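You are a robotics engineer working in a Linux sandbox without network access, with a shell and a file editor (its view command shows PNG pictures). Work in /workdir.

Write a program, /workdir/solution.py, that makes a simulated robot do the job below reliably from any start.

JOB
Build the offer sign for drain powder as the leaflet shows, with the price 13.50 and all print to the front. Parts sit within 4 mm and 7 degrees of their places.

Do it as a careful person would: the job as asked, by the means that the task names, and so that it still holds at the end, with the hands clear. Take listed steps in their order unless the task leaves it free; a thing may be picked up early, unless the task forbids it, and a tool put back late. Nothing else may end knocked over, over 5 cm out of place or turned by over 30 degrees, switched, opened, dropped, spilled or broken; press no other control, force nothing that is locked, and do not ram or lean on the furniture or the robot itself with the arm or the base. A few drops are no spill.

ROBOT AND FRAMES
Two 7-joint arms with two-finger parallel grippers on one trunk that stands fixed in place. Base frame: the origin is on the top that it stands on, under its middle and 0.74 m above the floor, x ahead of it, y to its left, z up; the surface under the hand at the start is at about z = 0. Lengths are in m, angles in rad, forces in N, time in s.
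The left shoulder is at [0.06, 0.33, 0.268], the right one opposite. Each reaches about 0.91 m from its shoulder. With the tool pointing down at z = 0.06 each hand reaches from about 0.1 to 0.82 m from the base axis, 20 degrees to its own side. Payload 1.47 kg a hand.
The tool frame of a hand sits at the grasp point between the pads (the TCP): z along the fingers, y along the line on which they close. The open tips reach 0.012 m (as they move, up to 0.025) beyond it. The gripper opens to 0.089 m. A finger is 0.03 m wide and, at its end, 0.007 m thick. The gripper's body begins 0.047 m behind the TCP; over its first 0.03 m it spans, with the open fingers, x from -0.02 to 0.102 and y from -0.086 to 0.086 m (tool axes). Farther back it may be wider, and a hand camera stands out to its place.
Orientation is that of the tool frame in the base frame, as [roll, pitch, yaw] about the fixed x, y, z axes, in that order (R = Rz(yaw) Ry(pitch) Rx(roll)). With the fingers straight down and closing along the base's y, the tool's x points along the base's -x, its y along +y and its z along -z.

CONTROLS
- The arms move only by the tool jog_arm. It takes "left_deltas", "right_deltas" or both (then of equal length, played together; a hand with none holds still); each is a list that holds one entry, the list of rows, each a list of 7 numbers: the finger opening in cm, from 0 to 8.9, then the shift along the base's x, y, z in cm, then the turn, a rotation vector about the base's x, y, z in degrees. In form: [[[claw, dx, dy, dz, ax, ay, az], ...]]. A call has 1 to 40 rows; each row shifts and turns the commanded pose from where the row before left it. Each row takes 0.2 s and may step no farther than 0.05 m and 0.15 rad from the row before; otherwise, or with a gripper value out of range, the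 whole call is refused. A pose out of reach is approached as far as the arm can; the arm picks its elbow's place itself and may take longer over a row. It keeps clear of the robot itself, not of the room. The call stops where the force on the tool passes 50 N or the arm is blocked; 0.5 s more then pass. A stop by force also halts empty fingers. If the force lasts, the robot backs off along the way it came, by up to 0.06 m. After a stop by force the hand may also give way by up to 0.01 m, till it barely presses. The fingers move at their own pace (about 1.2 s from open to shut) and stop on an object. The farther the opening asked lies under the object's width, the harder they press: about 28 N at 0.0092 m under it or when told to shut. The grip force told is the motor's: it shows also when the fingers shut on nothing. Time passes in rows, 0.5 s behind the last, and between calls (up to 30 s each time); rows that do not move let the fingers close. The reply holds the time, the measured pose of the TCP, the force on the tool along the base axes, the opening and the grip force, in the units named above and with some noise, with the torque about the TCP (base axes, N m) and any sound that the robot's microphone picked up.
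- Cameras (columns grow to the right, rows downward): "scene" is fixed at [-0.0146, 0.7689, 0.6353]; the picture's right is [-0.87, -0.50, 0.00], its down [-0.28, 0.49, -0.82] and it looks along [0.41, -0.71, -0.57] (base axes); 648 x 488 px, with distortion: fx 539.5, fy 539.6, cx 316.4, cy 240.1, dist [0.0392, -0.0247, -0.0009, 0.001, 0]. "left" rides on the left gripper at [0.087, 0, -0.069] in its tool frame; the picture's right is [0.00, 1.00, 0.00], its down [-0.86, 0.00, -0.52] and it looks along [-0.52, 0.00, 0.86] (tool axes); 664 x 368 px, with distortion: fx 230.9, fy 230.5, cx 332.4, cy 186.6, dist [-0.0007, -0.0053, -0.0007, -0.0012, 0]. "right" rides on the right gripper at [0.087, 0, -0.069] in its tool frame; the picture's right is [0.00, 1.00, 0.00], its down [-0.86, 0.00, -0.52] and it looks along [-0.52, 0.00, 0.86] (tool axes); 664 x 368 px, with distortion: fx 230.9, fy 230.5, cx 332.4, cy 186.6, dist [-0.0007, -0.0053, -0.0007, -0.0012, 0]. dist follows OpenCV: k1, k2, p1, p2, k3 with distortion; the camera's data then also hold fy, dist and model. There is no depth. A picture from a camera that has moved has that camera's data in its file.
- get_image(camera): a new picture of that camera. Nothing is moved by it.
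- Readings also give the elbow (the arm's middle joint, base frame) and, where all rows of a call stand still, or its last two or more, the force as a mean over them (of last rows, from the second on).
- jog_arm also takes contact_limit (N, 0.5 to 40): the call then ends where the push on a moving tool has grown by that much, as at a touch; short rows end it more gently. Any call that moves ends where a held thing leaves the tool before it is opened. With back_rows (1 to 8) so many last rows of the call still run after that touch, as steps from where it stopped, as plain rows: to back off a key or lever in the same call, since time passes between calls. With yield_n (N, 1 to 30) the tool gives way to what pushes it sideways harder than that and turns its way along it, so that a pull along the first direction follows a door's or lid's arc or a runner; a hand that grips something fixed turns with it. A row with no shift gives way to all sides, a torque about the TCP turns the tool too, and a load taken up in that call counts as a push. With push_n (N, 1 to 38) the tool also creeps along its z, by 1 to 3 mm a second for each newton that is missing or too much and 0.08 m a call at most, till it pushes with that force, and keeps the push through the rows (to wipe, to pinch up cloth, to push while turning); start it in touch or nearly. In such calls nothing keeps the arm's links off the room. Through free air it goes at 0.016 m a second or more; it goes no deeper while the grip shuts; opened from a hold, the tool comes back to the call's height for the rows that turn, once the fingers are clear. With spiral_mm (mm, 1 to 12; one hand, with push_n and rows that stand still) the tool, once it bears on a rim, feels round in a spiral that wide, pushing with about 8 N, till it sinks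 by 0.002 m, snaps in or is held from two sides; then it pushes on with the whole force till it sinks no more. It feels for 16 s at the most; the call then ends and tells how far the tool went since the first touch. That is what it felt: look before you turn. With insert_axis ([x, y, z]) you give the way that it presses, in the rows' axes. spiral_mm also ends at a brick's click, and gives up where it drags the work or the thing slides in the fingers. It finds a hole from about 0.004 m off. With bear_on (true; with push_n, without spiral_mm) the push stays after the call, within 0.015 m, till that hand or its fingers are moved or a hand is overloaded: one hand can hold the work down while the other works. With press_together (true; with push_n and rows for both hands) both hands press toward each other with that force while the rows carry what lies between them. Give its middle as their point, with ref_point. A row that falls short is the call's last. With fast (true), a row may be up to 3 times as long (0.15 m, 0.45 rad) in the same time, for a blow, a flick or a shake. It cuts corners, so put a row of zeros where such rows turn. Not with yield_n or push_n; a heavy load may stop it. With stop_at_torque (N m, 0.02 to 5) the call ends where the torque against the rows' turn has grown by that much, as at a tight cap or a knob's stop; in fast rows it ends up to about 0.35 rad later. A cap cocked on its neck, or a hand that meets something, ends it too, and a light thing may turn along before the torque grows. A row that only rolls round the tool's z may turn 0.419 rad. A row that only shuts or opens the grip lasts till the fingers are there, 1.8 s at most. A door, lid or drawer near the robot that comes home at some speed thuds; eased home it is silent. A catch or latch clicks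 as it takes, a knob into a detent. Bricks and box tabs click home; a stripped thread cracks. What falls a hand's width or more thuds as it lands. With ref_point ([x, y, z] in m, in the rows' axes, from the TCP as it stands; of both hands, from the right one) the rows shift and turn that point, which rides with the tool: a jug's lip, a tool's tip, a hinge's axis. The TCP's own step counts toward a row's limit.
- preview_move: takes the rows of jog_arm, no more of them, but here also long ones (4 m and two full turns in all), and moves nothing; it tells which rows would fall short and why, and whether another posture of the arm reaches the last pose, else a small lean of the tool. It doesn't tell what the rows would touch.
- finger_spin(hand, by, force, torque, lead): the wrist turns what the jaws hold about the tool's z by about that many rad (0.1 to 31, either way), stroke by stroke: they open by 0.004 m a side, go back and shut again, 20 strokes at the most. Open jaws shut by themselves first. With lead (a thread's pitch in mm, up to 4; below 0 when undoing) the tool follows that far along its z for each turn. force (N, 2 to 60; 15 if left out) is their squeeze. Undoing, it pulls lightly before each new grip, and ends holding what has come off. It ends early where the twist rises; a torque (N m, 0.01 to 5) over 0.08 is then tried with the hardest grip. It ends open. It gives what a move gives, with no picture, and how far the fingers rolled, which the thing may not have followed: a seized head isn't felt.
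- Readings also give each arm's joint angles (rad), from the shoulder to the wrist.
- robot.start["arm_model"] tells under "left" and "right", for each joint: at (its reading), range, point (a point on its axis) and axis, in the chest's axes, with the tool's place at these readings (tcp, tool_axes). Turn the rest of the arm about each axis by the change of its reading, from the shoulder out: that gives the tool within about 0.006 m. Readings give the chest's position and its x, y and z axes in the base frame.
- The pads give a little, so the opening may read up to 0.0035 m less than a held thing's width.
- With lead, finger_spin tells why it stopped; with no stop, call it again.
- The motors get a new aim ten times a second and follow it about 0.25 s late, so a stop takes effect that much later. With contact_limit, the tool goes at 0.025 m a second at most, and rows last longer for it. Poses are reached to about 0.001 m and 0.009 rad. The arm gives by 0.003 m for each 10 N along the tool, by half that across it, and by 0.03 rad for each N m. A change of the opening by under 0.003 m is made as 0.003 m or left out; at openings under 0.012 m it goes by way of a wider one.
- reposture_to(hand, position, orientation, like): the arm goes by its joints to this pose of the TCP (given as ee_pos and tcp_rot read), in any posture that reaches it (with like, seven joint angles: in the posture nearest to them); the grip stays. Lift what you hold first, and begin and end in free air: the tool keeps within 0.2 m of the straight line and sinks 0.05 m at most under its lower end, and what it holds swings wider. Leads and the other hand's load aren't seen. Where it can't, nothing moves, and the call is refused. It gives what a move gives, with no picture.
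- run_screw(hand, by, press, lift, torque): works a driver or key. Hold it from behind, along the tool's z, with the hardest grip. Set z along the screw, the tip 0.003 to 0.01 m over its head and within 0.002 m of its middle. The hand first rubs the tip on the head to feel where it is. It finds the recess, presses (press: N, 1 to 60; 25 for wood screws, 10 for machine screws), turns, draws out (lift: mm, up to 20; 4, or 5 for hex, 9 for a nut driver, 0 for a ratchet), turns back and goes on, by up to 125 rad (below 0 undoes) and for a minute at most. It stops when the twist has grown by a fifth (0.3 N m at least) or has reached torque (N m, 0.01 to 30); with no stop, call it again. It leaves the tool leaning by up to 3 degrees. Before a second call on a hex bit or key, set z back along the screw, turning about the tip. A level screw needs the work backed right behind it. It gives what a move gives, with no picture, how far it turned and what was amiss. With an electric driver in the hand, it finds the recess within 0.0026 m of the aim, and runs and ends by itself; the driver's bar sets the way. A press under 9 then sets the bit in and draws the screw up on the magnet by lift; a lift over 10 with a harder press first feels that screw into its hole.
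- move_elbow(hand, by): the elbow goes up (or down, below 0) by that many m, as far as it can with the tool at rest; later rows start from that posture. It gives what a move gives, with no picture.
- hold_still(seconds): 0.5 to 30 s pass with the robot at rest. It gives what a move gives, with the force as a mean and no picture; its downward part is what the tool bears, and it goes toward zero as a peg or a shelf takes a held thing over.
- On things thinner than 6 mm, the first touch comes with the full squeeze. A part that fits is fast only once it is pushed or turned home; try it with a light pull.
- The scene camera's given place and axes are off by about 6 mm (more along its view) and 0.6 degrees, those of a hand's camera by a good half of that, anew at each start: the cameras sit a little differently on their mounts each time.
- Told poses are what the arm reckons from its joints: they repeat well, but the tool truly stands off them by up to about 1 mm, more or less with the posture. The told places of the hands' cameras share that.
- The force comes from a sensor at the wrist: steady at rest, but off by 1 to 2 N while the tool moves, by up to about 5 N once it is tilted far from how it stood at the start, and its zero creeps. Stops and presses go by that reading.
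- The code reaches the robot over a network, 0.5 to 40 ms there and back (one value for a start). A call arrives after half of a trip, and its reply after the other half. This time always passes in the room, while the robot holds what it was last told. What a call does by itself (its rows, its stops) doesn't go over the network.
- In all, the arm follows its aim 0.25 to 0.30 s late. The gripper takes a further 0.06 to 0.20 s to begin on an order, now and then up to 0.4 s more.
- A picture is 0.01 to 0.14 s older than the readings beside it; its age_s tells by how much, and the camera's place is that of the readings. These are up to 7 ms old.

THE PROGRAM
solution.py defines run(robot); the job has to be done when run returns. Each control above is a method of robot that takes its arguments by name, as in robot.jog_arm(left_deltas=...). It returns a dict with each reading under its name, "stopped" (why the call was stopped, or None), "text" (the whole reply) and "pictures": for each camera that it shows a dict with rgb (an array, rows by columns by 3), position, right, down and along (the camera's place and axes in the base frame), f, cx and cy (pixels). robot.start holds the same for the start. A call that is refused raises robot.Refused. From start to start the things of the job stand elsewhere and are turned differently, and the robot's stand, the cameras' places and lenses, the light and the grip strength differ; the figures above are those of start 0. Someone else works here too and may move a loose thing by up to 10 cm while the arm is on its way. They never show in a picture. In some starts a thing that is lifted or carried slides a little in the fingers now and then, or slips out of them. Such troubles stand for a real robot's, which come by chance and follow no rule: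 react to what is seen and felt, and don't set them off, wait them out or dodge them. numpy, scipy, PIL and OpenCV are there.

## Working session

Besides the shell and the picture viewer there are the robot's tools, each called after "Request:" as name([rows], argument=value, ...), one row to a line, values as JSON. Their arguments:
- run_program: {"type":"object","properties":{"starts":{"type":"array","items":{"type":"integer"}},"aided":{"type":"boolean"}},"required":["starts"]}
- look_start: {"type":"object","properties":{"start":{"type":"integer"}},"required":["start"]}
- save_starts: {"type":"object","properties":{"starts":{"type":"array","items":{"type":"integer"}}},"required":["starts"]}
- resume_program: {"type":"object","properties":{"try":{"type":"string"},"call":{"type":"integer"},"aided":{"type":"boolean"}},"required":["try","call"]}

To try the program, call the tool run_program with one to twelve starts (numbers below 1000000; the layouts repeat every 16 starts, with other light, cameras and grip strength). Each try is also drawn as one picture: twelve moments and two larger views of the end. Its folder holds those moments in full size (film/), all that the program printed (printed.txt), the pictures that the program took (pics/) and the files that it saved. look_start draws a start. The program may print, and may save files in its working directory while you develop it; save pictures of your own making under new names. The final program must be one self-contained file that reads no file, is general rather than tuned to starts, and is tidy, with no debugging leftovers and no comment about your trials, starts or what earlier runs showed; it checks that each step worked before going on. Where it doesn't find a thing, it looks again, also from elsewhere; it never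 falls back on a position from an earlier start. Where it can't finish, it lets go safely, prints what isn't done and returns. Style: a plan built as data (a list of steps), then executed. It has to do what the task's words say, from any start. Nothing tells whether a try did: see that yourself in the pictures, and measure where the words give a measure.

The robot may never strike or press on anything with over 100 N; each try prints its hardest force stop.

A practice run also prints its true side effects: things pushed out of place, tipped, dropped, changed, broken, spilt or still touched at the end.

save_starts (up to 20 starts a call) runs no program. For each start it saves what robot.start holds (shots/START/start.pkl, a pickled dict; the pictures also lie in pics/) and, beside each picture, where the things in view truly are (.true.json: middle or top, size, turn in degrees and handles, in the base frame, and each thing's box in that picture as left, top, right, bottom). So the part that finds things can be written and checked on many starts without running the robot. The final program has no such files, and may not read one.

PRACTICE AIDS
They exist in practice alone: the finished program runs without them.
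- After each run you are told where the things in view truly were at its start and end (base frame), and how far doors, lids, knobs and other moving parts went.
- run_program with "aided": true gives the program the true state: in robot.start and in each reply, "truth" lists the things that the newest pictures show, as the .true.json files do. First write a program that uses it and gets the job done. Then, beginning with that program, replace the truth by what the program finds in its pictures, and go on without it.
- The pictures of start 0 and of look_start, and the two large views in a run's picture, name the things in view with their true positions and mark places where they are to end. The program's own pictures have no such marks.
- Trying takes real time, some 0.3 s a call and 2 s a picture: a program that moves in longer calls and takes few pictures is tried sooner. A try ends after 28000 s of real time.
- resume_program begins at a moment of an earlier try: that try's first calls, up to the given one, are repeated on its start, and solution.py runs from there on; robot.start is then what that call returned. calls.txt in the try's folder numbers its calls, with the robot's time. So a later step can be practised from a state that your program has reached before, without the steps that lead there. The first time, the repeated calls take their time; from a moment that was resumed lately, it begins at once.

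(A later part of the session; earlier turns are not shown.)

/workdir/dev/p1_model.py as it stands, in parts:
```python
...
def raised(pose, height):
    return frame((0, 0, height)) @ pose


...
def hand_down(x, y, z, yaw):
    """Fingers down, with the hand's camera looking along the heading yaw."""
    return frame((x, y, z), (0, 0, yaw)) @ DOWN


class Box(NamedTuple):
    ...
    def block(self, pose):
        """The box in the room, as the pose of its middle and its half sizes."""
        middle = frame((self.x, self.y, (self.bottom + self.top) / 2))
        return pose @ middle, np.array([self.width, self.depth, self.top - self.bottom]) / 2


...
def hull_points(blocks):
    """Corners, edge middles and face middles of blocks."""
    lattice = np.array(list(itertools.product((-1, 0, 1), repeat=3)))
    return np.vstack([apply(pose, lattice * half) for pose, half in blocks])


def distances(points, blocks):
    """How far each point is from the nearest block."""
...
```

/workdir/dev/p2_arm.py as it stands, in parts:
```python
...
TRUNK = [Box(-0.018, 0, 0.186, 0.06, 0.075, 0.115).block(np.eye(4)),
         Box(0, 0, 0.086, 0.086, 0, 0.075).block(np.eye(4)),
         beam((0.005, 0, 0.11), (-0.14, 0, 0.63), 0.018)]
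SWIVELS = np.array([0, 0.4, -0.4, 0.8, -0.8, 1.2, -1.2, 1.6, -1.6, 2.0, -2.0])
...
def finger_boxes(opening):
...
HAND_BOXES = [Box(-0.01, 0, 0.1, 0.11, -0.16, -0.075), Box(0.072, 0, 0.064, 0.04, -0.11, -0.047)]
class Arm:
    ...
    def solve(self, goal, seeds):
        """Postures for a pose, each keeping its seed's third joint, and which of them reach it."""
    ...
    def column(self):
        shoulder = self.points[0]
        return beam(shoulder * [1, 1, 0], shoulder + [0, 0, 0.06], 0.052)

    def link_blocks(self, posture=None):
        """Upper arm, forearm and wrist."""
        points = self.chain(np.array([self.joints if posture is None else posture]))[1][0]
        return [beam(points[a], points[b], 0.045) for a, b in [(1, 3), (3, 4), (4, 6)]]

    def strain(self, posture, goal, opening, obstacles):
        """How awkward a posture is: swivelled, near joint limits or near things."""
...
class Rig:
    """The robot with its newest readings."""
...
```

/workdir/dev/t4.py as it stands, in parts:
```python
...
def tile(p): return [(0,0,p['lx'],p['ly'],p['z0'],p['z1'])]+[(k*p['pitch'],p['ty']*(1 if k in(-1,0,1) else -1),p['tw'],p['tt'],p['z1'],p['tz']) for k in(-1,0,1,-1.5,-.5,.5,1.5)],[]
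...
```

```bash
cd /workdir && cat > dev/build.sh <<'EOF'
#!/bin/bash
cd /workdir
cat dev/p1_model.py dev/p2_arm.py dev/p3_vision.py dev/p4_job.py > solution.py
if [ "$1" = dbg ]; then cat dev/debug.py >> solution.py; fi
python3 -c "import ast;ast.parse(open('solution.py').read())" && wc -l solution.py
EOF
chmod +x dev/build.sh
cat > dev/k1.py <<'EOF'
import pickle,sys,numpy as np
exec(open('dev/p1_model.py').read()+open('dev/p2_arm.py').read())
class R: pass
heads=eval(open('dev/heads.txt').read())
np.set_printoptions(precision=2,suppress=True,linewidth=200)
r=R(); r.start=pickle.load(open('shots/12/start.pkl','rb'))
rig=Rig(r)
a=rig.arms['right']
print(a.limits.T, a.points, a.axes, sep='\n')
for L,h,_ in heads:
    if h is None or L not in (12,0,4): continue
    for flip in (0,180):
        goal=hand_down(h[0],h[1],.035,np.radians(h[2]+flip))
        toward = goal[:2, 3] - a.points[0, :2]
        first = np.arctan2(toward[1], toward[0]) * np.sign(a.axes[0, 2])
        seeds = np.tile([first, -0.3, 0, 2.2, 0, 1.2, 0], (len(SWIVELS), 1))
        seeds[:, 2] = SWIVELS
        seeds[:, 0] -= 0.8 * SWIVELS
        p,ok=a.solve(goal,seeds)
        print(L,flip)
        for q,o in zip(p,ok):
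            upper, fore, wrist = a.link_blocks(q)
            hand = hull_points([box.block(goal) for box in HAND_BOXES + finger_boxes(.06)])
            print('  ',q,o,np.array([distances(hand,[a.column()]).min(),distances(hand,[upper]).min(),distances(hand,TRUNK).min(),distances(hull_points([wrist]), [a.column(), *TRUNK]).min(),distances(hull_points(TRUNK), [upper, fore]).min()])*100, a.strain(q,goal,.06,()))
EOF
OMP_NUM_THREADS=1 python3 dev/k1.py
```

```text
[[-3.05 -2.02 -3.05 -0.05 -3.05 -1.66 -3.05]
 [ 3.05  2.06  3.05  3.16  3.05  3.11  3.05]]
[[ 0.06 -0.33  0.27]
 [ 0.06 -0.33  0.27]
 [ 0.08 -0.31  0.56]
 [ 0.11 -0.27  0.56]
 [ 0.34 -0.01  0.6 ]
 [ 0.34 -0.01  0.6 ]
 [ 0.39  0.05  0.5 ]]
[[ 0.    0.    1.  ]
 [-0.71  0.71  0.  ]
 [ 0.06  0.06  1.  ]
 [-0.76  0.65  0.01]
 [ 0.64  0.76 -0.11]
 [-0.76  0.65  0.  ]
 [ 0.    0.   -1.  ]]
0 0
   [ 1.21 -0.5   0.    3.16  0.    0.48 -0.83] False [ 6.37 11.75  1.72  2.11 20.88] inf
   [ 0.98 -0.52  0.4   3.15  0.41  0.51 -1.08] True [ 6.37 11.96  1.72  3.26 20.02] inf
   [ 1.45 -0.52 -0.4   3.15 -0.41  0.51 -0.59] True [ 6.37 11.45  1.72  3.24 21.88] inf
   [ 0.71 -0.6   0.8   3.12  0.78  0.61 -1.31] True [ 6.37 12.06  1.72  4.25 18.33] 2.0152065327150264
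   [ 1.71 -0.6  -0.8   3.12 -0.78  0.61 -0.35] True [ 6.37 11.12  1.72  2.29 22.7 ] 2.0154211913865043
   [ 0.41 -0.86  1.2   3.07  1.15  0.89 -1.55] True [ 6.37 11.69  1.72  4.56 15.36] 1.8369456690519113
   [ 2.01 -0.86 -1.2   3.07 -1.15  0.89 -0.11] True [ 6.37 10.69  1.72  4.33 24.21] 1.837125364592254
   [-0.93  1.81  1.6   3.04 -1.57  1.81  0.06] True [ 6.37  9.83  1.72  5.41 21.18] 1.7225091145081752
   [ 3.05  1.8  -1.6   3.09  1.55  1.8  -1.67] False [ 6.37  9.57  1.72  4.7  16.57] inf
   [-1.18  0.8   2.    3.08 -1.09  0.83 -0.15] True [ 6.37 10.77  1.72  3.71 23.87] 2.299701735371949
   [ 3.05  1.13 -2.    3.16  1.17  1.09 -1.44] False [ 6.37 10.4   1.72  1.75 17.66] inf
0 180
   [ 1.21 -0.5   0.    3.16  0.    0.48  2.31] False [ 6.46 12.86  6.09  2.11 20.87] inf
   [ 0.98 -0.52  0.4   3.15  0.41  0.51  2.07] True [ 6.46 12.94  6.09  3.26 20.01] inf
   [ 1.45 -0.52 -0.4   3.15 -0.41  0.51  2.55] True [ 6.46 12.65  6.09  3.25 21.87] inf
   [ 0.71 -0.6   0.8   3.12  0.78  0.61  1.83] True [ 6.46 12.9   6.09  4.26 18.33] 1.7004470786797476
   [ 1.71 -0.6  -0.8   3.12 -0.78  0.61  2.79] True [ 6.46 12.36  6.09  2.3  22.69] 1.7822556317125433
   [ 0.41 -0.86  1.2   3.07  1.15  0.89  1.59] True [ 6.46 12.34  6.09  4.57 15.36] 1.5221800551690494
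   [ 2.01 -0.86 -1.2   3.07 -1.15  0.89  3.03] True [ 6.46 11.97  6.09  4.33 24.2 ] inf
   [-0.93  1.81  1.6   3.04 -1.57  1.81 -3.09] True [ 6.46 11.14  6.09  5.41 21.17] inf
   [ 3.05  1.8  -1.6   3.09  1.55  1.8   1.47] False [ 6.46 10.91  6.09  4.7  16.57] inf
   [-1.18  0.8   2.    3.08 -1.09  0.83  2.99] True [ 6.46 12.04  6.09  3.72 23.87] 3.0858394977613743
   [ 3.05  1.13 -2.    3.16  1.17  1.09  1.7 ] False [ 6.46 11.35  6.09  1.75 17.66] inf
4 0
   [ 1.16 -0.67  0.    3.16  0.    0.57  2.55] False [ 2.47 12.6   8.05  1.7  21.71] inf
   [ 0.97 -0.68  0.4   3.16  0.45  0.6   2.31] False [ 2.47 12.33  8.05  3.05 19.83] inf
   [ 1.34 -0.68 -0.4   3.16 -0.45  0.6   2.8 ] False [ 2.47 12.67  8.05  2.53 23.68] inf
   [ 0.73 -0.74  0.8   3.16  0.84  0.71  2.07] False [ 2.47 11.82  8.05  2.94 18.67] inf
   [ 1.58 -0.74 -0.8   3.16 -0.84  0.71  3.03] False [ 2.47 12.56  8.05  0.99 24.69] inf
   [ 0.46 -1.03  1.2   3.15  1.2   1.02  1.85] True [ 2.47 10.47  8.05  2.36 16.98] inf
   [ 1.85 -1.03 -1.2   3.15 -1.2   1.02 -3.03] True [ 2.47 11.92  8.05  2.42 25.99] inf
   [-1.13  1.78  1.6   3.12 -1.55  1.79 -2.9 ] True [ 2.47 10.51  8.05  2.91 23.3 ] 2.4148616565950993
   [ 3.05  1.79 -1.6   3.16  1.53  1.79  1.79] False [ 2.47  9.34  8.05  2.33 18.03] inf
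   [-1.33  0.96  2.    3.15 -1.15  0.95 -3.06] True [ 2.47 12.23  8.05  2.19 25.66] inf
   [ 3.05  1.23 -2.    3.16  1.17  1.17  1.91] False [ 2.47  9.61  8.05  1.72 17.44] inf
4 180
   [ 1.15 -0.67  0.    3.16  0.    0.57 -0.59] False [ 4.95 11.5   3.82  1.69 21.71] inf
   [ 0.97 -0.68  0.4   3.16  0.45  0.6  -0.84] False [ 4.95 11.28  3.82  3.05 19.83] inf
   [ 1.34 -0.68 -0.4   3.16 -0.45  0.6  -0.34] False [ 4.95 11.51  3.82  2.53 23.69] inf
   [ 0.73 -0.75  0.8   3.16  0.84  0.71 -1.07] False [ 4.95 10.81  3.82  2.94 18.67] inf
   [ 1.58 -0.75 -0.8   3.16 -0.84  0.71 -0.11] False [ 4.95 11.32  3.82  0.99 24.7 ] inf
   [ 0.46 -1.03  1.2   3.15  1.2   1.02 -1.29] True [ 4.95  9.44  3.82  2.35 16.98] inf
   [ 1.85 -1.03 -1.2   3.15 -1.2   1.02  0.11] True [ 4.95 10.75  3.82  2.42 26.  ] inf
   [-1.13  1.78  1.6   3.12 -1.55  1.79  0.24] True [ 4.95  8.73  3.82  2.9  23.3 ] 2.05184222855725
   [ 3.05  1.79 -1.6   3.16  1.53  1.79 -1.35] False [ 4.95  7.64  3.82  2.33 18.03] inf
   [-1.33  0.96  2.    3.15 -1.15  0.95  0.08] True [ 4.95 10.9   3.82  2.18 25.67] inf
   [ 3.05  1.23 -2.    3.16  1.17  1.17 -1.23] False [ 4.95  8.13  3.82  1.72 17.44] inf
12 0
   [ 0.9  -0.68  0.    3.16  0.    0.58  1.14] False [ 4.06 11.93 10.31  0.91 23.5 ] inf
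   [ 0.72 -0.69  0.4   3.16  0.45  0.6   0.9 ] False [ 4.06 11.58 10.31  2.57 20.89] inf
   [ 1.08 -0.69 -0.4   3.16 -0.45  0.6   1.39] False [ 4.06 12.13 10.31  2.11 25.94] inf
   [ 0.48 -0.75  0.8   3.16  0.84  0.71  0.67] False [ 4.06 11.04 10.31  1.3  18.92] inf
   [ 1.32 -0.75 -0.8   3.16 -0.84  0.72  1.62] False [ 4.06 12.28 10.31  0.83 26.84] inf
   [ 0.21 -1.03  1.2   3.15  1.2   1.03  0.44] True [ 4.06  9.85 10.31  2.05 17.24] inf
   [ 1.59 -1.03 -1.2   3.15 -1.2   1.03  1.84] True [ 4.06 12.06 10.31  2.27 27.55] inf
   [-1.39  1.78  1.6   3.12 -1.55  1.78  1.98] True [ 4.06  9.05 10.31  3.27 25.99] 2.074994972557997
   [ 3.05  1.79 -1.6   3.12  1.55  1.79  0.32] False [ 4.06  8.46 10.31  3.47 17.39] inf
   [-1.59  0.96  2.    3.16 -1.15  0.96  1.81] True [ 4.06 12.18 10.31  1.78 27.51] inf
   [ 3.05  1.05 -2.    3.16  1.17  1.03  0.48] False [ 4.06  9.44 10.31  1.77 17.88] inf
12 180
   [ 0.9  -0.68  0.    3.16  0.    0.58 -2.  ] False [ 4.06 12.22 10.41  0.91 23.51] inf
   [ 0.72 -0.69  0.4   3.16  0.45  0.6  -2.24] False [ 4.06 12.08 10.41  2.57 20.89] inf
   [ 1.08 -0.69 -0.4   3.16 -0.45  0.6  -1.75] False [ 4.06 12.19 10.41  2.12 25.93] inf
   [ 0.48 -0.75  0.8   3.16  0.84  0.71 -2.48] False [ 4.06 11.78 10.41  1.3  18.92] inf
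   [ 1.32 -0.75 -0.8   3.16 -0.84  0.71 -1.52] False [ 4.06 12.13 10.41  0.83 26.84] inf
   [ 0.21 -1.03  1.2   3.15  1.2   1.03 -2.7 ] True [ 4.06 10.9  10.41  2.06 17.23] inf
   [ 1.59 -1.03 -1.2   3.15 -1.2   1.03 -1.3 ] True [ 4.06 11.81 10.41  2.28 27.55] inf
   [-1.39  1.78  1.6   3.12 -1.55  1.78 -1.17] True [ 4.06  9.32 10.41  3.28 25.99] 2.072707995438906
   [ 3.05  1.79 -1.6   3.12  1.55  1.79 -2.82] False [ 4.06  8.8  10.41  3.49 17.38] inf
   [-1.59  0.96  2.    3.16 -1.15  0.96 -1.33] True [ 4.06 11.93 10.41  1.78 27.51] inf
   [ 3.05  1.05 -2.    3.16  1.17  1.02 -2.66] False [ 4.06 10.25 10.41  1.78 17.88] inf
```

```bash
cd /workdir && cat > dev/k2.py <<'EOF'
import pickle,sys,numpy as np
exec(open('dev/p1_model.py').read()+open('dev/p2_arm.py').read())
class R: pass
heads=eval(open('dev/heads.txt').read())
np.set_printoptions(precision=2,suppress=True,linewidth=200)
r=R(); r.start=pickle.load(open('shots/12/start.pkl','rb'))
rig=Rig(r)
a=rig.arms['right']
print(a.rest,a.tool)
rng=np.random.default_rng(0)
for L,h,_ in heads:
    if h is None or L not in (5,11,13,15,6,12): continue
    for flip in (0,180):
        goal=hand_down(h[0],h[1],.035,np.radians(h[2]+flip))
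        seeds=rng.uniform(*a.limits.T,size=(300,7)); seeds[:,3]=2.5
        p,ok=a.solve(goal,seeds)
        p=p[ok]; st=np.array([a.strain(q,goal,.06,()) for q in p])
        print(L,flip,len(p))
        for k in np.argsort(st)[:4]:
            q=p[k]; out=[]
            for lift in (.05,.1,.15,.2,.25,.3):
                qq,o=a.solve(raised(goal,lift),[q]); q=qq[0]; out.append(a.strain(q,raised(goal,lift),.06,()) if o[0] else -1)
            print('   ',p[k],round(st[k],2),np.array(out),q)
EOF
OMP_NUM_THREADS=1 python3 dev/k2.py
```

```text
[ 0.79  0.09  0.08  1.59 -0.01  1.46 -2.28] [[-1.    0.    0.    0.39]
 [ 0.    1.    0.    0.05]
 [-0.    0.   -1.    0.35]
 [ 0.    0.    0.    1.  ]]
5 0 30
    [ 0.82 -0.16 -1.06  2.8   2.81 -0.44  2.54] 0.6 [ 1.57 -1.   -1.   -1.   -1.   -1.  ] [ 1.33 -0.58 -1.06  2.25  2.54 -1.22 -3.05]
    [ 0.83 -0.16 -1.06  2.8   2.81 -0.44  2.55] 0.6 [ 1.49 -1.   -1.   -1.   -1.   -1.  ] [ 1.38 -0.63 -1.06  2.26  2.55 -1.3  -3.05]
    [-1.62 -0.17  1.08  2.81 -2.78 -0.44  1.61] 0.61 [ 0.61 -1.   -1.   -1.   -1.   -1.  ] [-1.75 -0.27  1.08  2.07 -2.88 -1.14  1.61]
    [ 0.88 -0.18 -1.1   2.81  2.76 -0.44  2.62] 0.62 [ 0.62 -1.   -1.   -1.   -1.   -1.  ] [ 1.72 -1.06 -1.1   2.29  2.19 -1.58 -2.65]
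5 180 29
    [ 0.82 -0.16 -1.06  2.8   2.82 -0.44 -0.6 ] 0.53 [ 0.53 -1.   -1.   -1.   -1.   -1.  ] [ 1.36 -0.61 -1.06  2.26  2.54 -1.25  0.1 ]
    [-1.57 -0.16  1.06  2.8  -2.82 -0.44 -1.48] 0.53 [ 0.53 -1.   -1.   -1.   -1.   -1.  ] [-2.09 -0.59  1.06  2.25 -2.54 -1.23 -2.18]
    [-1.7  -0.21  1.13  2.82 -2.7  -0.45 -1.64] 0.57 [ 0.57 -1.   -1.   -1.   -1.   -1.  ] [-1.98 -0.32  1.13  2.12 -2.64 -1.01 -1.94]
    [-1.71 -0.22  1.14  2.82 -2.67 -0.46 -1.67] 0.57 [ 0.57 -1.   -1.   -1.   -1.   -1.  ] [-2.12 -0.47  1.14  2.21 -2.53 -1.11 -2.16]
6 0 32
    [ 1.74 -0.25 -0.52  2.95  2.84 -0.43 -1.56] 1.73 [ 1.73  1.73  1.73  1.73 -1.   -1.  ] [ 2.45 -0.91 -0.52  2.35  2.82 -1.64 -0.96]
    [ 0.32 -0.26  0.55  2.95 -2.81 -0.43 -2.51] 1.75 [ 1.75  1.75  2.69  3.2  -1.   -1.  ] [-0.46 -0.93  0.55  2.35 -2.83 -1.61  3.09]
    [ 1.84 -0.27 -0.59  2.96  2.78 -0.43 -1.47] 1.77 [ 1.77  1.77  1.77 -1.   -1.   -1.  ] [ 2.47 -0.87 -0.59  2.34  2.81 -1.53 -0.97]
    [ 1.87 -0.28 -0.61  2.96  2.77 -0.44 -1.45] 1.78 [ 1.78  1.78  1.78 -1.   -1.   -1.  ] [ 2.42 -0.83 -0.61  2.33  2.79 -1.5  -1.03]
6 180 42
    [ 0.39 -0.25  0.5   2.95 -2.85 -0.42  0.69] 1.73 [ 1.73  1.73  1.73  1.73 -1.   -1.  ] [-0.41 -0.96  0.5   2.36 -2.8  -1.66 -0.  ]
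    [ 0.31 -0.26  0.56  2.95 -2.81 -0.43  0.62] 1.76 [ 1.76  1.76  1.76  2.75 -1.   -1.  ] [-0.45 -0.92  0.56  2.35 -2.83 -1.59 -0.03]
    [ 1.88 -0.28 -0.61  2.96  2.76 -0.44  1.7 ] 1.79 [ 1.78  1.78  1.78 -1.   -1.   -1.  ] [ 2.49 -0.86 -0.61  2.34  2.79 -1.51  2.18]
    [ 2.06 -0.33 -0.73  2.98  2.64 -0.46  1.88] 1.99 [ 1.95  1.84 -1.   -1.   -1.   -1.  ] [ 2.54 -0.8  -0.73  2.34  2.71 -1.4   2.2 ]
11 0 36
    [ 0.81 -0.19 -0.77  2.87  2.82 -0.43 -0.9 ] 0.47 [ 0.47  0.47 -1.   -1.   -1.   -1.  ] [ 1.43 -0.78 -0.77  2.3   2.7  -1.41 -0.27]
    [-1.04 -0.19  0.78  2.87 -2.82 -0.43 -1.81] 0.48 [ 0.48  0.48 -1.   -1.   -1.   -1.  ] [-1.65 -0.78  0.78  2.29 -2.7  -1.41 -2.43]
    [ 0.9  -0.21 -0.84  2.87  2.76 -0.44 -0.82] 0.51 [ 0.51  0.51 -1.   -1.   -1.   -1.  ] [ 1.86 -1.19 -0.84  2.37  2.33 -1.66  0.19]
    [ 0.92 -0.21 -0.85  2.88  2.75 -0.44 -0.81] 0.51 [ 0.51  0.51 -1.   -1.   -1.   -1.  ] [ 2.01 -1.26 -0.85  2.37  2.33 -1.66  0.36]
11 180 34
    [-1.   -0.18  0.75  2.87 -2.84 -0.43  1.36] 0.46 [ 0.46  0.46  0.46 -1.   -1.   -1.  ] [-1.74 -0.84  0.75  2.3  -2.73 -1.47  0.61]
    [-1.05 -0.19  0.78  2.87 -2.82 -0.43  1.33] 0.48 [ 0.48  0.48 -1.   -1.   -1.   -1.  ] [-1.64 -0.77  0.78  2.29 -2.7  -1.4   0.72]
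    [-1.11 -0.21  0.83  2.87 -2.78 -0.43  1.27] 0.5 [ 0.5  0.5 -1.  -1.  -1.  -1. ] [-2.09 -1.19  0.83  2.37 -2.35 -1.66  0.24]
    [ 0.91 -0.21 -0.84  2.87  2.76 -0.44  2.32] 0.51 [ 0.51  1.73 -1.   -1.   -1.   -1.  ] [ 2.14 -1.35 -0.84  2.32  2.37 -1.66 -2.7 ]
12 0 35
    [-0.48  0.96  1.74  2.92  1.88 -1.01 -0.5 ] 0.87 [-1 -1 -1 -1 -1 -1] [-0.38  0.41  1.74  2.01  2.55 -1.13 -1.25]
    [-0.52  0.73  1.77  2.89  2.02 -0.81 -0.63] 0.89 [-1 -1 -1 -1 -1 -1] [-0.38  0.44  1.77  2.02  2.51 -1.15 -1.19]
    [-0.57  0.53  1.79  2.85  2.19 -0.66 -0.8 ] 0.9 [-1 -1 -1 -1 -1 -1] [ 3.05  2.06  1.79  3.16  0.94 -1.66 -2.55]
    [ 2.51  0.11 -1.72  2.74 -2.87 -0.44 -2.35] 1.01 [-1 -1 -1 -1 -1 -1] [ 2.16  0.4  -1.72  2.   -2.55 -1.13 -2.75]
12 180 33
    [-0.85 -0.88  1.39  2.91 -1.93 -0.94 -0.32] 0.7 [-1 -1 -1 -1 -1 -1] [-1.05 -0.47  1.39  2.02 -2.45 -1.17  0.24]
    [ 2.29  0.92 -1.74  2.91 -1.9  -0.98 -0.34] 0.87 [-1 -1 -1 -1 -1 -1] [ 2.5  -0.   -1.74  1.97 -3.05 -1.01  0.89]
    [ 2.29  0.91 -1.74  2.91 -1.91 -0.97 -0.33] 0.87 [-1 -1 -1 -1 -1 -1] [ 2.16  0.42 -1.74  2.01 -2.53 -1.14  0.36]
    [ 1.73 -1.49 -1.44  3.12 -1.44  1.49 -1.19] 2.03 [-1 -1 -1 -1 -1 -1] [ 1.68 -0.33 -1.44  2.57 -1.35  0.3  -0.87]
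13 0 38
    [ 0.22  0.15 -1.66  2.73 -2.78 -0.45 -1.6 ] 0.83 [-1 -1 -1 -1 -1 -1] [-0.11  0.4  -1.66  1.99 -2.55 -1.17 -1.9 ]
    [-2.18 -1.5   1.45  3.1   1.45  1.51  1.18] 1.87 [-1 -1 -1 -1 -1 -1] [-3.05 -2.02  1.45  2.88  3.05  3.11 -2.27]
    [-2.15 -1.35  1.4   3.11  1.39  1.36  1.2 ] 1.89 [-1 -1 -1 -1 -1 -1] [-2.07 -2.02  1.4   3.04  1.82  2.74  1.54]
    [-0.5  -1.23 -1.35  3.11 -1.34  1.24  2.79] 1.91 [-1 -1 -1 -1 -1 -1] [ 3.05 -2.02 -1.35  2.82 -3.05  3.11  1.37]
13 180 51
    [ 0.5  -1.27 -1.46  2.92  1.74 -1.3  -2.7 ] 0.73 [-1 -1 -1 -1 -1 -1] [ 3.05 -2.02 -1.46  3.16  0.84 -1.66 -0.47]
    [ 0.02  1.37 -1.67  2.92 -1.71 -1.4   0.41] 0.83 [-1 -1 -1 -1 -1 -1] [-3.05  2.06 -1.67  3.16 -0.84 -1.66 -2.79]
    [-2.7   0.84  1.74  2.89  1.94 -0.91 -2.85] 0.87 [-1 -1 -1 -1 -1 -1] [-2.9   0.    1.74  1.97  3.05 -1.02  2.26]
    [-2.18 -1.5   1.45  3.1   1.45  1.51 -1.96] 1.88 [-1 -1 -1 -1 -1 -1] [-3.05 -2.02  1.45  2.88  3.05  3.11  0.87]
15 0 30
    [ 0.84 -0.26 -0.48  2.97  2.85 -0.43  1.8 ] 1.58 [ 1.53  1.53  1.53  1.53 -1.   -1.  ] [ 1.71 -1.   -0.48  2.38  2.79 -1.66  2.54]
    [ 0.9  -0.27 -0.51  2.97  2.82 -0.43  1.84] 1.63 [ 1.54  1.54  1.54  1.56 -1.   -1.  ] [ 1.51 -0.87 -0.51  2.35  2.84 -1.61  2.32]
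    [-0.56 -0.28  0.55  2.97 -2.79 -0.43  0.8 ] 1.67 [ 1.56  1.56  1.56 -1.   -1.   -1.  ] [-1.29 -0.92  0.55  2.36 -2.83 -1.59  0.2 ]
    [-0.69 -0.32  0.64  2.98 -2.7  -0.45  0.67] 1.81 [ 1.7   1.61  1.79 -1.   -1.   -1.  ] [-1.41 -0.91  0.64  2.36 -2.78 -1.51  0.11]
15 180 30
    [-0.49 -0.27  0.5   2.97 -2.83 -0.43 -2.28] 1.61 [ 1.54  1.54  1.54  1.68 -1.   -1.  ] [-1.19 -0.92  0.5   2.36 -2.83 -1.64 -2.85]
    [-0.53 -0.28  0.53  2.97 -2.81 -0.43 -2.31] 1.65 [ 1.55  1.55  1.55   inf -1.   -1.  ] [-1.34 -0.94  0.53  2.36 -2.85 -1.63 -3.  ]
    [-0.42 -0.26  0.45  2.96 -2.87 -0.42 -2.22] 1.66 [ 1.51  1.51  1.51  1.51  2.5  -1.  ] [-1.43 -1.07  0.45  2.4  -2.75 -1.66 -3.12]
    [ 0.93 -0.28 -0.54  2.97  2.8  -0.43 -1.26] 1.66 [ 1.56  1.56  1.56  2.39 -1.   -1.  ] [ 1.71 -0.93 -0.54  2.36  2.84 -1.61 -0.62]
```

Request:
run_program(starts=[0,1,2,3,4,5,6,7], aided=true)

```text
start 0: the program ran to its end; ended at 63 s after 51 calls; force stops 0; side effects: none; picture: runs/009_start0/film.png
truly, at the start (base frame, m): sign post middle [0.37, 0.211, 0.066], turned -57.0 degrees; sign head middle [0.133, -0.136, 0.02], turned -63.0 degrees; figure one tile middle [0.403, 0.403, 0.038], turned -68.0 degrees; figure three tile middle [0.382, 0.453, 0.038], turned -68.0 degrees; figure five tile middle [0.307, 0.451, 0.038], turned -68.0 degrees; figure zero tile middle [0.369, 0.301, 0.038], turned -68.0 degrees; offer card middle [0.465, -0.199, 0.067], turned -80.0 degrees; drain powder card middle [0.381, -0.123, 0.036], turned -80.0 degrees; leaflet middle [0.627, 0.025, 0.133], turned -86.0 degrees; figure seven tile middle [0.424, 0.353, 0.038], turned -68.0 degrees; figure two tile middle [0.349, 0.351, 0.038], turned -68.0 degrees; figure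 eight tile middle [0.328, 0.401, 0.038], turned -68.0 degrees; sign base middle [0.32, 0.05, 0.021], turned -90.0 degrees; figure holder middle [0.371, 0.389, 0.009], turned -68.0 degrees; card holder middle [0.425, -0.176, 0.011], turned -80.0 degrees; post holder middle [0.37, 0.211, 0.015], turned -57.0 degrees
truly, at the end (base frame, m): sign post middle [0.37, 0.211, 0.066], turned -57.0 degrees; sign head middle [0.133, -0.136, 0.02], turned -63.0 degrees; figure one tile middle [0.403, 0.403, 0.038], turned -68.0 degrees; figure three tile middle [0.382, 0.453, 0.038], turned -68.0 degrees; figure five tile middle [0.307, 0.451, 0.038], turned -68.0 degrees; figure zero tile middle [0.369, 0.301, 0.038], turned -68.0 degrees; offer card middle [0.465, -0.199, 0.067], turned -80.0 degrees; drain powder card middle [0.381, -0.123, 0.036], turned -80.0 degrees; sign base middle [0.32, 0.05, 0.021], turned -90.0 degrees; post holder middle [0.37, 0.211, 0.015], turned -57.0 degrees; card holder middle [0.425, -0.176, 0.011], turned -80.0 degrees; leaflet middle [0.627, 0.025, 0.133], turned -86.0 degrees; floor cleaner card middle [0.401, -0.241, 0.036], turned -80.0 degrees; figure two tile middle [0.349, 0.351, 0.038], turned -68.0 degrees; figure seven tile middle [0.424, 0.353, 0.038], turned -68.0 degrees; figure eight tile middle [0.328, 0.401, 0.038], turned -68.0 degrees

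start 1: the program ran to its end; ended at 63 s after 51 calls; force stops 0; side effects: none; picture: runs/009_start1/film.png
truly, at the start (base frame, m): sign post middle [0.176, 0.213, 0.066], turned -99.0 degrees; figure one tile middle [0.362, 0.418, 0.038], turned -120.0 degrees; figure three tile middle [0.388, 0.465, 0.038], turned -120.0 degrees; figure five tile middle [0.341, 0.523, 0.038], turned -120.0 degrees; figure zero tile middle [0.261, 0.382, 0.038], turned -120.0 degrees; offer card middle [0.417, -0.239, 0.067], turned -107.0 degrees; drain powder card middle [0.375, -0.133, 0.036], turned -107.0 degrees; figure seven tile middle [0.335, 0.371, 0.038], turned -120.0 degrees; figure two tile middle [0.288, 0.429, 0.038], turned -120.0 degrees; figure eight tile middle [0.314, 0.476, 0.038], turned -120.0 degrees; figure holder middle [0.331, 0.435, 0.009], turned -120.0 degrees; sign base middle [0.32, 0.1, 0.021], turned -90.0 degrees; leaflet middle [0.656, 0.105, 0.133], turned -96.0 degrees; post holder middle [0.176, 0.213, 0.015], turned -99.0 degrees; card holder middle [0.392, -0.2, 0.011], turned -107.0 degrees; floor cleaner card middle [0.341, -0.248, 0.036], turned -107.0 degrees
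truly, at the end (base frame, m): sign post middle [0.176, 0.213, 0.066], turned -99.0 degrees; sign head middle [0.131, -0.147, 0.02], turned 108.0 degrees; figure one tile middle [0.362, 0.418, 0.038], turned -120.0 degrees; figure three tile middle [0.388, 0.465, 0.038], turned -120.0 degrees; figure five tile middle [0.341, 0.523, 0.038], turned -120.0 degrees; figure zero tile middle [0.261, 0.382, 0.038], turned -120.0 degrees; offer card middle [0.417, -0.239, 0.067], turned -107.0 degrees; drain powder card middle [0.375, -0.133, 0.036], turned -107.0 degrees; sign base middle [0.32, 0.1, 0.021], turned -90.0 degrees; post holder middle [0.176, 0.213, 0.015], turned -99.0 degrees; figure seven tile middle [0.335, 0.371, 0.038], turned -120.0 degrees; leaflet middle [0.656, 0.105, 0.133], turned -96.0 degrees; card holder middle [0.392, -0.2, 0.011], turned -107.0 degrees; figure two tile middle [0.288, 0.429, 0.038], turned -120.0 degrees; figure holder middle [0.331, 0.435, 0.009], turned -120.0 degrees; floor cleaner card middle [0.341, -0.248, 0.036], turned -107.0 degrees

start 2: the program ran to its end; ended at 66 s after 51 calls; force stops 0; side effects: none; picture: runs/009_start2/film.png
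truly, at the start (base frame, m): sign post middle [0.094, -0.077, 0.066], turned -120.0 degrees; sign head middle [0.092, -0.155, 0.02], turned 2.0 degrees; figure one tile middle [0.427, 0.136, 0.038], turned -86.0 degrees; figure three tile middle [0.423, 0.19, 0.038], turned -86.0 degrees; figure five tile middle [0.352, 0.212, 0.038], turned -86.0 degrees; figure zero tile middle [0.363, 0.051, 0.038], turned -86.0 degrees; offer card middle [0.338, -0.411, 0.067], turned -92.0 degrees; drain powder card middle [0.271, -0.319, 0.036], turned -92.0 degrees; leaflet middle [0.605, -0.1, 0.133], turned -100.0 degrees; figure two tile middle [0.359, 0.105, 0.038], turned -86.0 degrees; figure seven tile middle [0.431, 0.083, 0.038], turned -86.0 degrees; figure eight tile middle [0.355, 0.159, 0.038], turned -86.0 degrees; figure holder middle [0.392, 0.134, 0.009], turned -86.0 degrees; card holder middle [0.304, -0.38, 0.011], turned -92.0 degrees; sign base middle [0.27, -0.1, 0.021], turned -90.0 degrees; floor cleaner card middle [0.268, -0.439, 0.036], turned -92.0 degrees
truly, at the end (base frame, m): sign post middle [0.094, -0.077, 0.066], turned -120.0 degrees; sign head middle [0.092, -0.155, 0.02], turned 2.0 degrees; figure five tile middle [0.352, 0.212, 0.038], turned -86.0 degrees; offer card middle [0.338, -0.411, 0.067], turned -92.0 degrees; drain powder card middle [0.271, -0.319, 0.036], turned -92.0 degrees; sign base middle [0.27, -0.1, 0.021], turned -90.0 degrees; post holder middle [0.094, -0.077, 0.015], turned -120.0 degrees; figure holder middle [0.392, 0.134, 0.009], turned -86.0 degrees; card holder middle [0.304, -0.38, 0.011], turned -92.0 degrees; leaflet middle [0.605, -0.1, 0.133], turned -100.0 degrees; floor cleaner card middle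 [0.268, -0.439, 0.036], turned -92.0 degrees

start 3: the program ran to its end; ended at 64 s after 50 calls; force stops 0; side effects: none; picture: runs/009_start3/film.png
truly, at the start (base frame, m): sign post middle [0.19, 0.001, 0.066], turned -103.0 degrees; sign head middle [0.083, -0.14, 0.02], turned 59.0 degrees; figure one tile middle [0.471, 0.224, 0.038], turned -83.0 degrees; figure three tile middle [0.464, 0.278, 0.038], turned -83.0 degrees; figure five tile middle [0.391, 0.296, 0.038], turned -83.0 degrees; figure zero tile middle [0.412, 0.135, 0.038], turned -83.0 degrees; offer card middle [0.404, -0.41, 0.067], turned -76.0 degrees; drain powder card middle [0.315, -0.34, 0.036], turned -76.0 degrees; figure two tile middle [0.405, 0.188, 0.038], turned -83.0 degrees; figure seven tile middle [0.478, 0.171, 0.038], turned -83.0 degrees; figure eight tile middle [0.398, 0.242, 0.038], turned -83.0 degrees; sign base middle [0.32, -0.1, 0.021], turned -90.0 degrees; figure holder middle [0.436, 0.22, 0.009], turned -83.0 degrees; leaflet middle [0.633, -0.156, 0.133], turned -97.0 degrees; post holder middle [0.19, 0.001, 0.015], turned -103.0 degrees; card holder middle [0.363, -0.39, 0.011], turned -76.0 degrees
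truly, at the end (base frame, m): sign post middle [0.19, 0.001, 0.066], turned -103.0 degrees; sign head middle [0.083, -0.14, 0.02], turned 59.0 degrees; figure one tile middle [0.471, 0.224, 0.038], turned -83.0 degrees; figure five tile middle [0.391, 0.296, 0.038], turned -83.0 degrees; figure zero tile middle [0.412, 0.135, 0.038], turned -83.0 degrees; offer card middle [0.404, -0.41, 0.067], turned -76.0 degrees; drain powder card middle [0.315, -0.34, 0.036], turned -76.0 degrees; sign base middle [0.32, -0.1, 0.021], turned -90.0 degrees; post holder middle [0.19, 0.001, 0.015], turned -103.0 degrees; leaflet middle [0.633, -0.156, 0.133], turned -97.0 degrees; figure two tile middle [0.405, 0.188, 0.038], turned -83.0 degrees; card holder middle [0.363, -0.39, 0.011], turned -76.0 degrees; figure seven tile middle [0.478, 0.171, 0.038], turned -83.0 degrees; floor cleaner card middle [0.344, -0.456, 0.036], turned -76.0 degrees; figure eight tile middle [0.398, 0.242, 0.038], turned -83.0 degrees; figure holder middle [0.436, 0.22, 0.009], turned -83.0 degrees

start 4: the program ran to its end; ended at 62 s after 50 calls; force stops 0; side effects: none; picture: runs/009_start4/film.png
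truly, at the start (base frame, m): sign post middle [0.198, 0.133, 0.066], turned -128.0 degrees; sign head middle [0.135, -0.16, 0.02], turned 100.0 degrees; figure one tile middle [0.438, 0.345, 0.038], turned -94.0 degrees; figure three tile middle [0.441, 0.399, 0.038], turned -94.0 degrees; figure five tile middle [0.373, 0.431, 0.038], turned -94.0 degrees; figure zero tile middle [0.362, 0.27, 0.038], turned -94.0 degrees; offer card middle [0.431, -0.22, 0.067], turned -104.0 degrees; drain powder card middle [0.385, -0.116, 0.036], turned -104.0 degrees; figure eight tile middle [0.37, 0.377, 0.038], turned -94.0 degrees; figure two tile middle [0.366, 0.323, 0.038], turned -94.0 degrees; leaflet middle [0.634, 0.123, 0.133], turned -93.0 degrees; figure holder middle [0.403, 0.348, 0.009], turned -94.0 degrees; figure seven tile middle [0.434, 0.291, 0.038], turned -94.0 degrees; sign base middle [0.32, 0.1, 0.021], turned -90.0 degrees; card holder middle [0.404, -0.182, 0.011], turned -104.0 degrees; floor cleaner card middle [0.356, -0.232, 0.036], turned -104.0 degrees
truly, at the end (base frame, m): sign post middle [0.198, 0.133, 0.066], turned -128.0 degrees; sign head middle [0.135, -0.16, 0.02], turned 100.0 degrees; figure three tile middle [0.441, 0.399, 0.038], turned -94.0 degrees; figure five tile middle [0.373, 0.431, 0.038], turned -94.0 degrees; figure zero tile middle [0.362, 0.27, 0.038], turned -94.0 degrees; offer card middle [0.431, -0.22, 0.067], turned -104.0 degrees; drain powder card middle [0.385, -0.116, 0.036], turned -104.0 degrees; sign base middle [0.32, 0.1, 0.021], turned -90.0 degrees; post holder middle [0.198, 0.133, 0.015], turned -128.0 degrees; figure holder middle [0.403, 0.348, 0.009], turned -94.0 degrees; leaflet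 middle [0.634, 0.123, 0.133], turned -93.0 degrees; card holder middle [0.404, -0.182, 0.011], turned -104.0 degrees; floor cleaner card middle [0.356, -0.232, 0.036], turned -104.0 degrees

start 5: the program ran to its end; ended at 62 s after 51 calls; force stops 0; side effects: none; picture: runs/009_start5/film.png
truly, at the start (base frame, m): sign post middle [0.205, -0.056, 0.066], turned -94.0 degrees; sign head middle [0.216, -0.392, 0.02], turned -142.0 degrees; figure one tile middle [0.449, 0.063, 0.038], turned -107.0 degrees; figure three tile middle [0.465, 0.115, 0.038], turned -107.0 degrees; figure five tile middle [0.406, 0.161, 0.038], turned -107.0 degrees; figure zero tile middle [0.358, 0.007, 0.038], turned -107.0 degrees; offer card middle [0.434, -0.486, 0.067], turned -103.0 degrees; drain powder card middle [0.387, -0.383, 0.036], turned -103.0 degrees; figure seven tile middle [0.433, 0.012, 0.038], turned -107.0 degrees; figure two tile middle [0.374, 0.058, 0.038], turned -107.0 degrees; figure eight tile middle [0.39, 0.11, 0.038], turned -107.0 degrees; figure holder middle [0.415, 0.074, 0.009], turned -107.0 degrees; leaflet middle [0.631, -0.161, 0.133], turned -87.0 degrees; floor cleaner card middle [0.359, -0.499, 0.036], turned -103.0 degrees; card holder middle [0.407, -0.449, 0.011], turned -103.0 degrees; sign base middle [0.32, -0.15, 0.021], turned -90.0 degrees
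truly, at the end (base frame, m): sign post middle [0.205, -0.056, 0.066], turned -94.0 degrees; sign head middle [0.216, -0.392, 0.02], turned -142.0 degrees; figure zero tile middle [0.358, 0.007, 0.038], turned -107.0 degrees; offer card middle [0.434, -0.486, 0.067], turned -103.0 degrees; drain powder card middle [0.387, -0.383, 0.036], turned -103.0 degrees; sign base middle [0.32, -0.15, 0.021], turned -90.0 degrees; post holder middle [0.205, -0.056, 0.015], turned -94.0 degrees; figure seven tile middle [0.433, 0.012, 0.038], turned -107.0 degrees; figure two tile middle [0.374, 0.058, 0.038], turned -107.0 degrees; figure holder middle [0.415, 0.074, 0.009], turned -107.0 degrees; figure eight tile middle [0.39, 0.11, 0.038], turned -107.0 degrees; leaflet middle [0.631, -0.161, 0.133], turned -87.0 degrees; card holder middle [0.407, -0.449, 0.011], turned -103.0 degrees; floor cleaner card middle [0.359, -0.499, 0.036], turned -103.0 degrees

start 6: the program ran to its end; ended at 62 s after 51 calls; force stops 0; side effects: none; picture: runs/009_start6/film.png
truly, at the start (base frame, m): sign post middle [0.192, 0.199, 0.066], turned -99.0 degrees; sign head middle [0.121, -0.222, 0.02], turned 176.0 degrees; figure one tile middle [0.368, 0.354, 0.038], turned -85.0 degrees; figure three tile middle [0.363, 0.408, 0.038], turned -85.0 degrees; figure five tile middle [0.29, 0.428, 0.038], turned -85.0 degrees; figure zero tile middle [0.306, 0.267, 0.038], turned -85.0 degrees; offer card middle [0.387, -0.244, 0.067], turned -97.0 degrees; drain powder card middle [0.329, -0.146, 0.036], turned -97.0 degrees; leaflet middle [0.553, 0.093, 0.133], turned -94.0 degrees; figure eight tile middle [0.296, 0.374, 0.038], turned -85.0 degrees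; sign base middle [0.27, 0.05, 0.021], turned -90.0 degrees; figure holder middle [0.333, 0.351, 0.009], turned -85.0 degrees; figure two tile middle [0.301, 0.321, 0.038], turned -85.0 degrees; figure seven tile middle [0.373, 0.3, 0.038], turned -85.0 degrees; post holder middle [0.192, 0.199, 0.015], turned -99.0 degrees; card holder middle [0.356, -0.21, 0.011], turned -97.0 degrees
truly, at the end (base frame, m): sign post middle [0.192, 0.199, 0.066], turned -99.0 degrees; sign head middle [0.121, -0.222, 0.02], turned 176.0 degrees; figure one tile middle [0.368, 0.354, 0.038], turned -85.0 degrees; figure three tile middle [0.363, 0.408, 0.038], turned -85.0 degrees; figure five tile middle [0.29, 0.428, 0.038], turned -85.0 degrees; figure zero tile middle [0.306, 0.267, 0.038], turned -85.0 degrees; offer card middle [0.387, -0.244, 0.067], turned -97.0 degrees; drain powder card middle [0.329, -0.146, 0.036], turned -97.0 degrees; sign base middle [0.27, 0.05, 0.021], turned -90.0 degrees; post holder middle [0.192, 0.199, 0.015], turned -99.0 degrees; leaflet middle [0.553, 0.093, 0.133], turned -94.0 degrees; figure seven tile middle [0.373, 0.3, 0.038], turned -85.0 degrees; figure two tile middle [0.301, 0.321, 0.038], turned -85.0 degrees; card holder middle [0.356, -0.21, 0.011], turned -97.0 degrees; floor cleaner card middle [0.314, -0.266, 0.036], turned -97.0 degrees; figure holder middle [0.333, 0.351, 0.009], turned -85.0 degrees

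start 7: the program ran to its end; ended at 64 s after 50 calls; force stops 0; side effects: none; picture: runs/009_start7/film.png
truly, at the start (base frame, m): sign post middle [0.224, 0.104, 0.066], turned -102.0 degrees; sign head middle [0.035, -0.148, 0.02], turned 52.0 degrees; figure one tile middle [0.402, 0.175, 0.038], turned -108.0 degrees; figure three tile middle [0.419, 0.226, 0.038], turned -108.0 degrees; figure five tile middle [0.361, 0.274, 0.038], turned -108.0 degrees; figure zero tile middle [0.311, 0.119, 0.038], turned -108.0 degrees; offer card middle [0.329, -0.341, 0.067], turned -103.0 degrees; drain powder card middle [0.28, -0.237, 0.036], turned -103.0 degrees; figure two tile middle [0.327, 0.171, 0.038], turned -108.0 degrees; figure eight tile middle [0.344, 0.222, 0.038], turned -108.0 degrees; figure seven tile middle [0.386, 0.124, 0.038], turned -108.0 degrees; leaflet middle [0.61, -0.041, 0.133], turned -94.0 degrees; sign base middle [0.27, -0.05, 0.021], turned -90.0 degrees; figure holder middle [0.369, 0.186, 0.009], turned -108.0 degrees; post holder middle [0.224, 0.104, 0.015], turned -102.0 degrees; card holder middle [0.301, -0.304, 0.011], turned -103.0 degrees
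truly, at the end (base frame, m): sign post middle [0.224, 0.104, 0.066], turned -102.0 degrees; sign head middle [0.035, -0.148, 0.02], turned 52.0 degrees; figure five tile middle [0.361, 0.274, 0.038], turned -108.0 degrees; offer card middle [0.329, -0.341, 0.067], turned -103.0 degrees; drain powder card middle [0.28, -0.237, 0.036], turned -103.0 degrees; sign base middle [0.27, -0.05, 0.021], turned -90.0 degrees; post holder middle [0.224, 0.104, 0.015], turned -102.0 degrees; card holder middle [0.301, -0.304, 0.011], turned -103.0 degrees; figure holder middle [0.369, 0.186, 0.009], turned -108.0 degrees; figure eight tile middle [0.344, 0.222, 0.038], turned -108.0 degrees; floor cleaner card middle [0.254, -0.355, 0.036], turned -103.0 degrees; leaflet middle [0.61, -0.041, 0.133], turned -94.0 degrees
```

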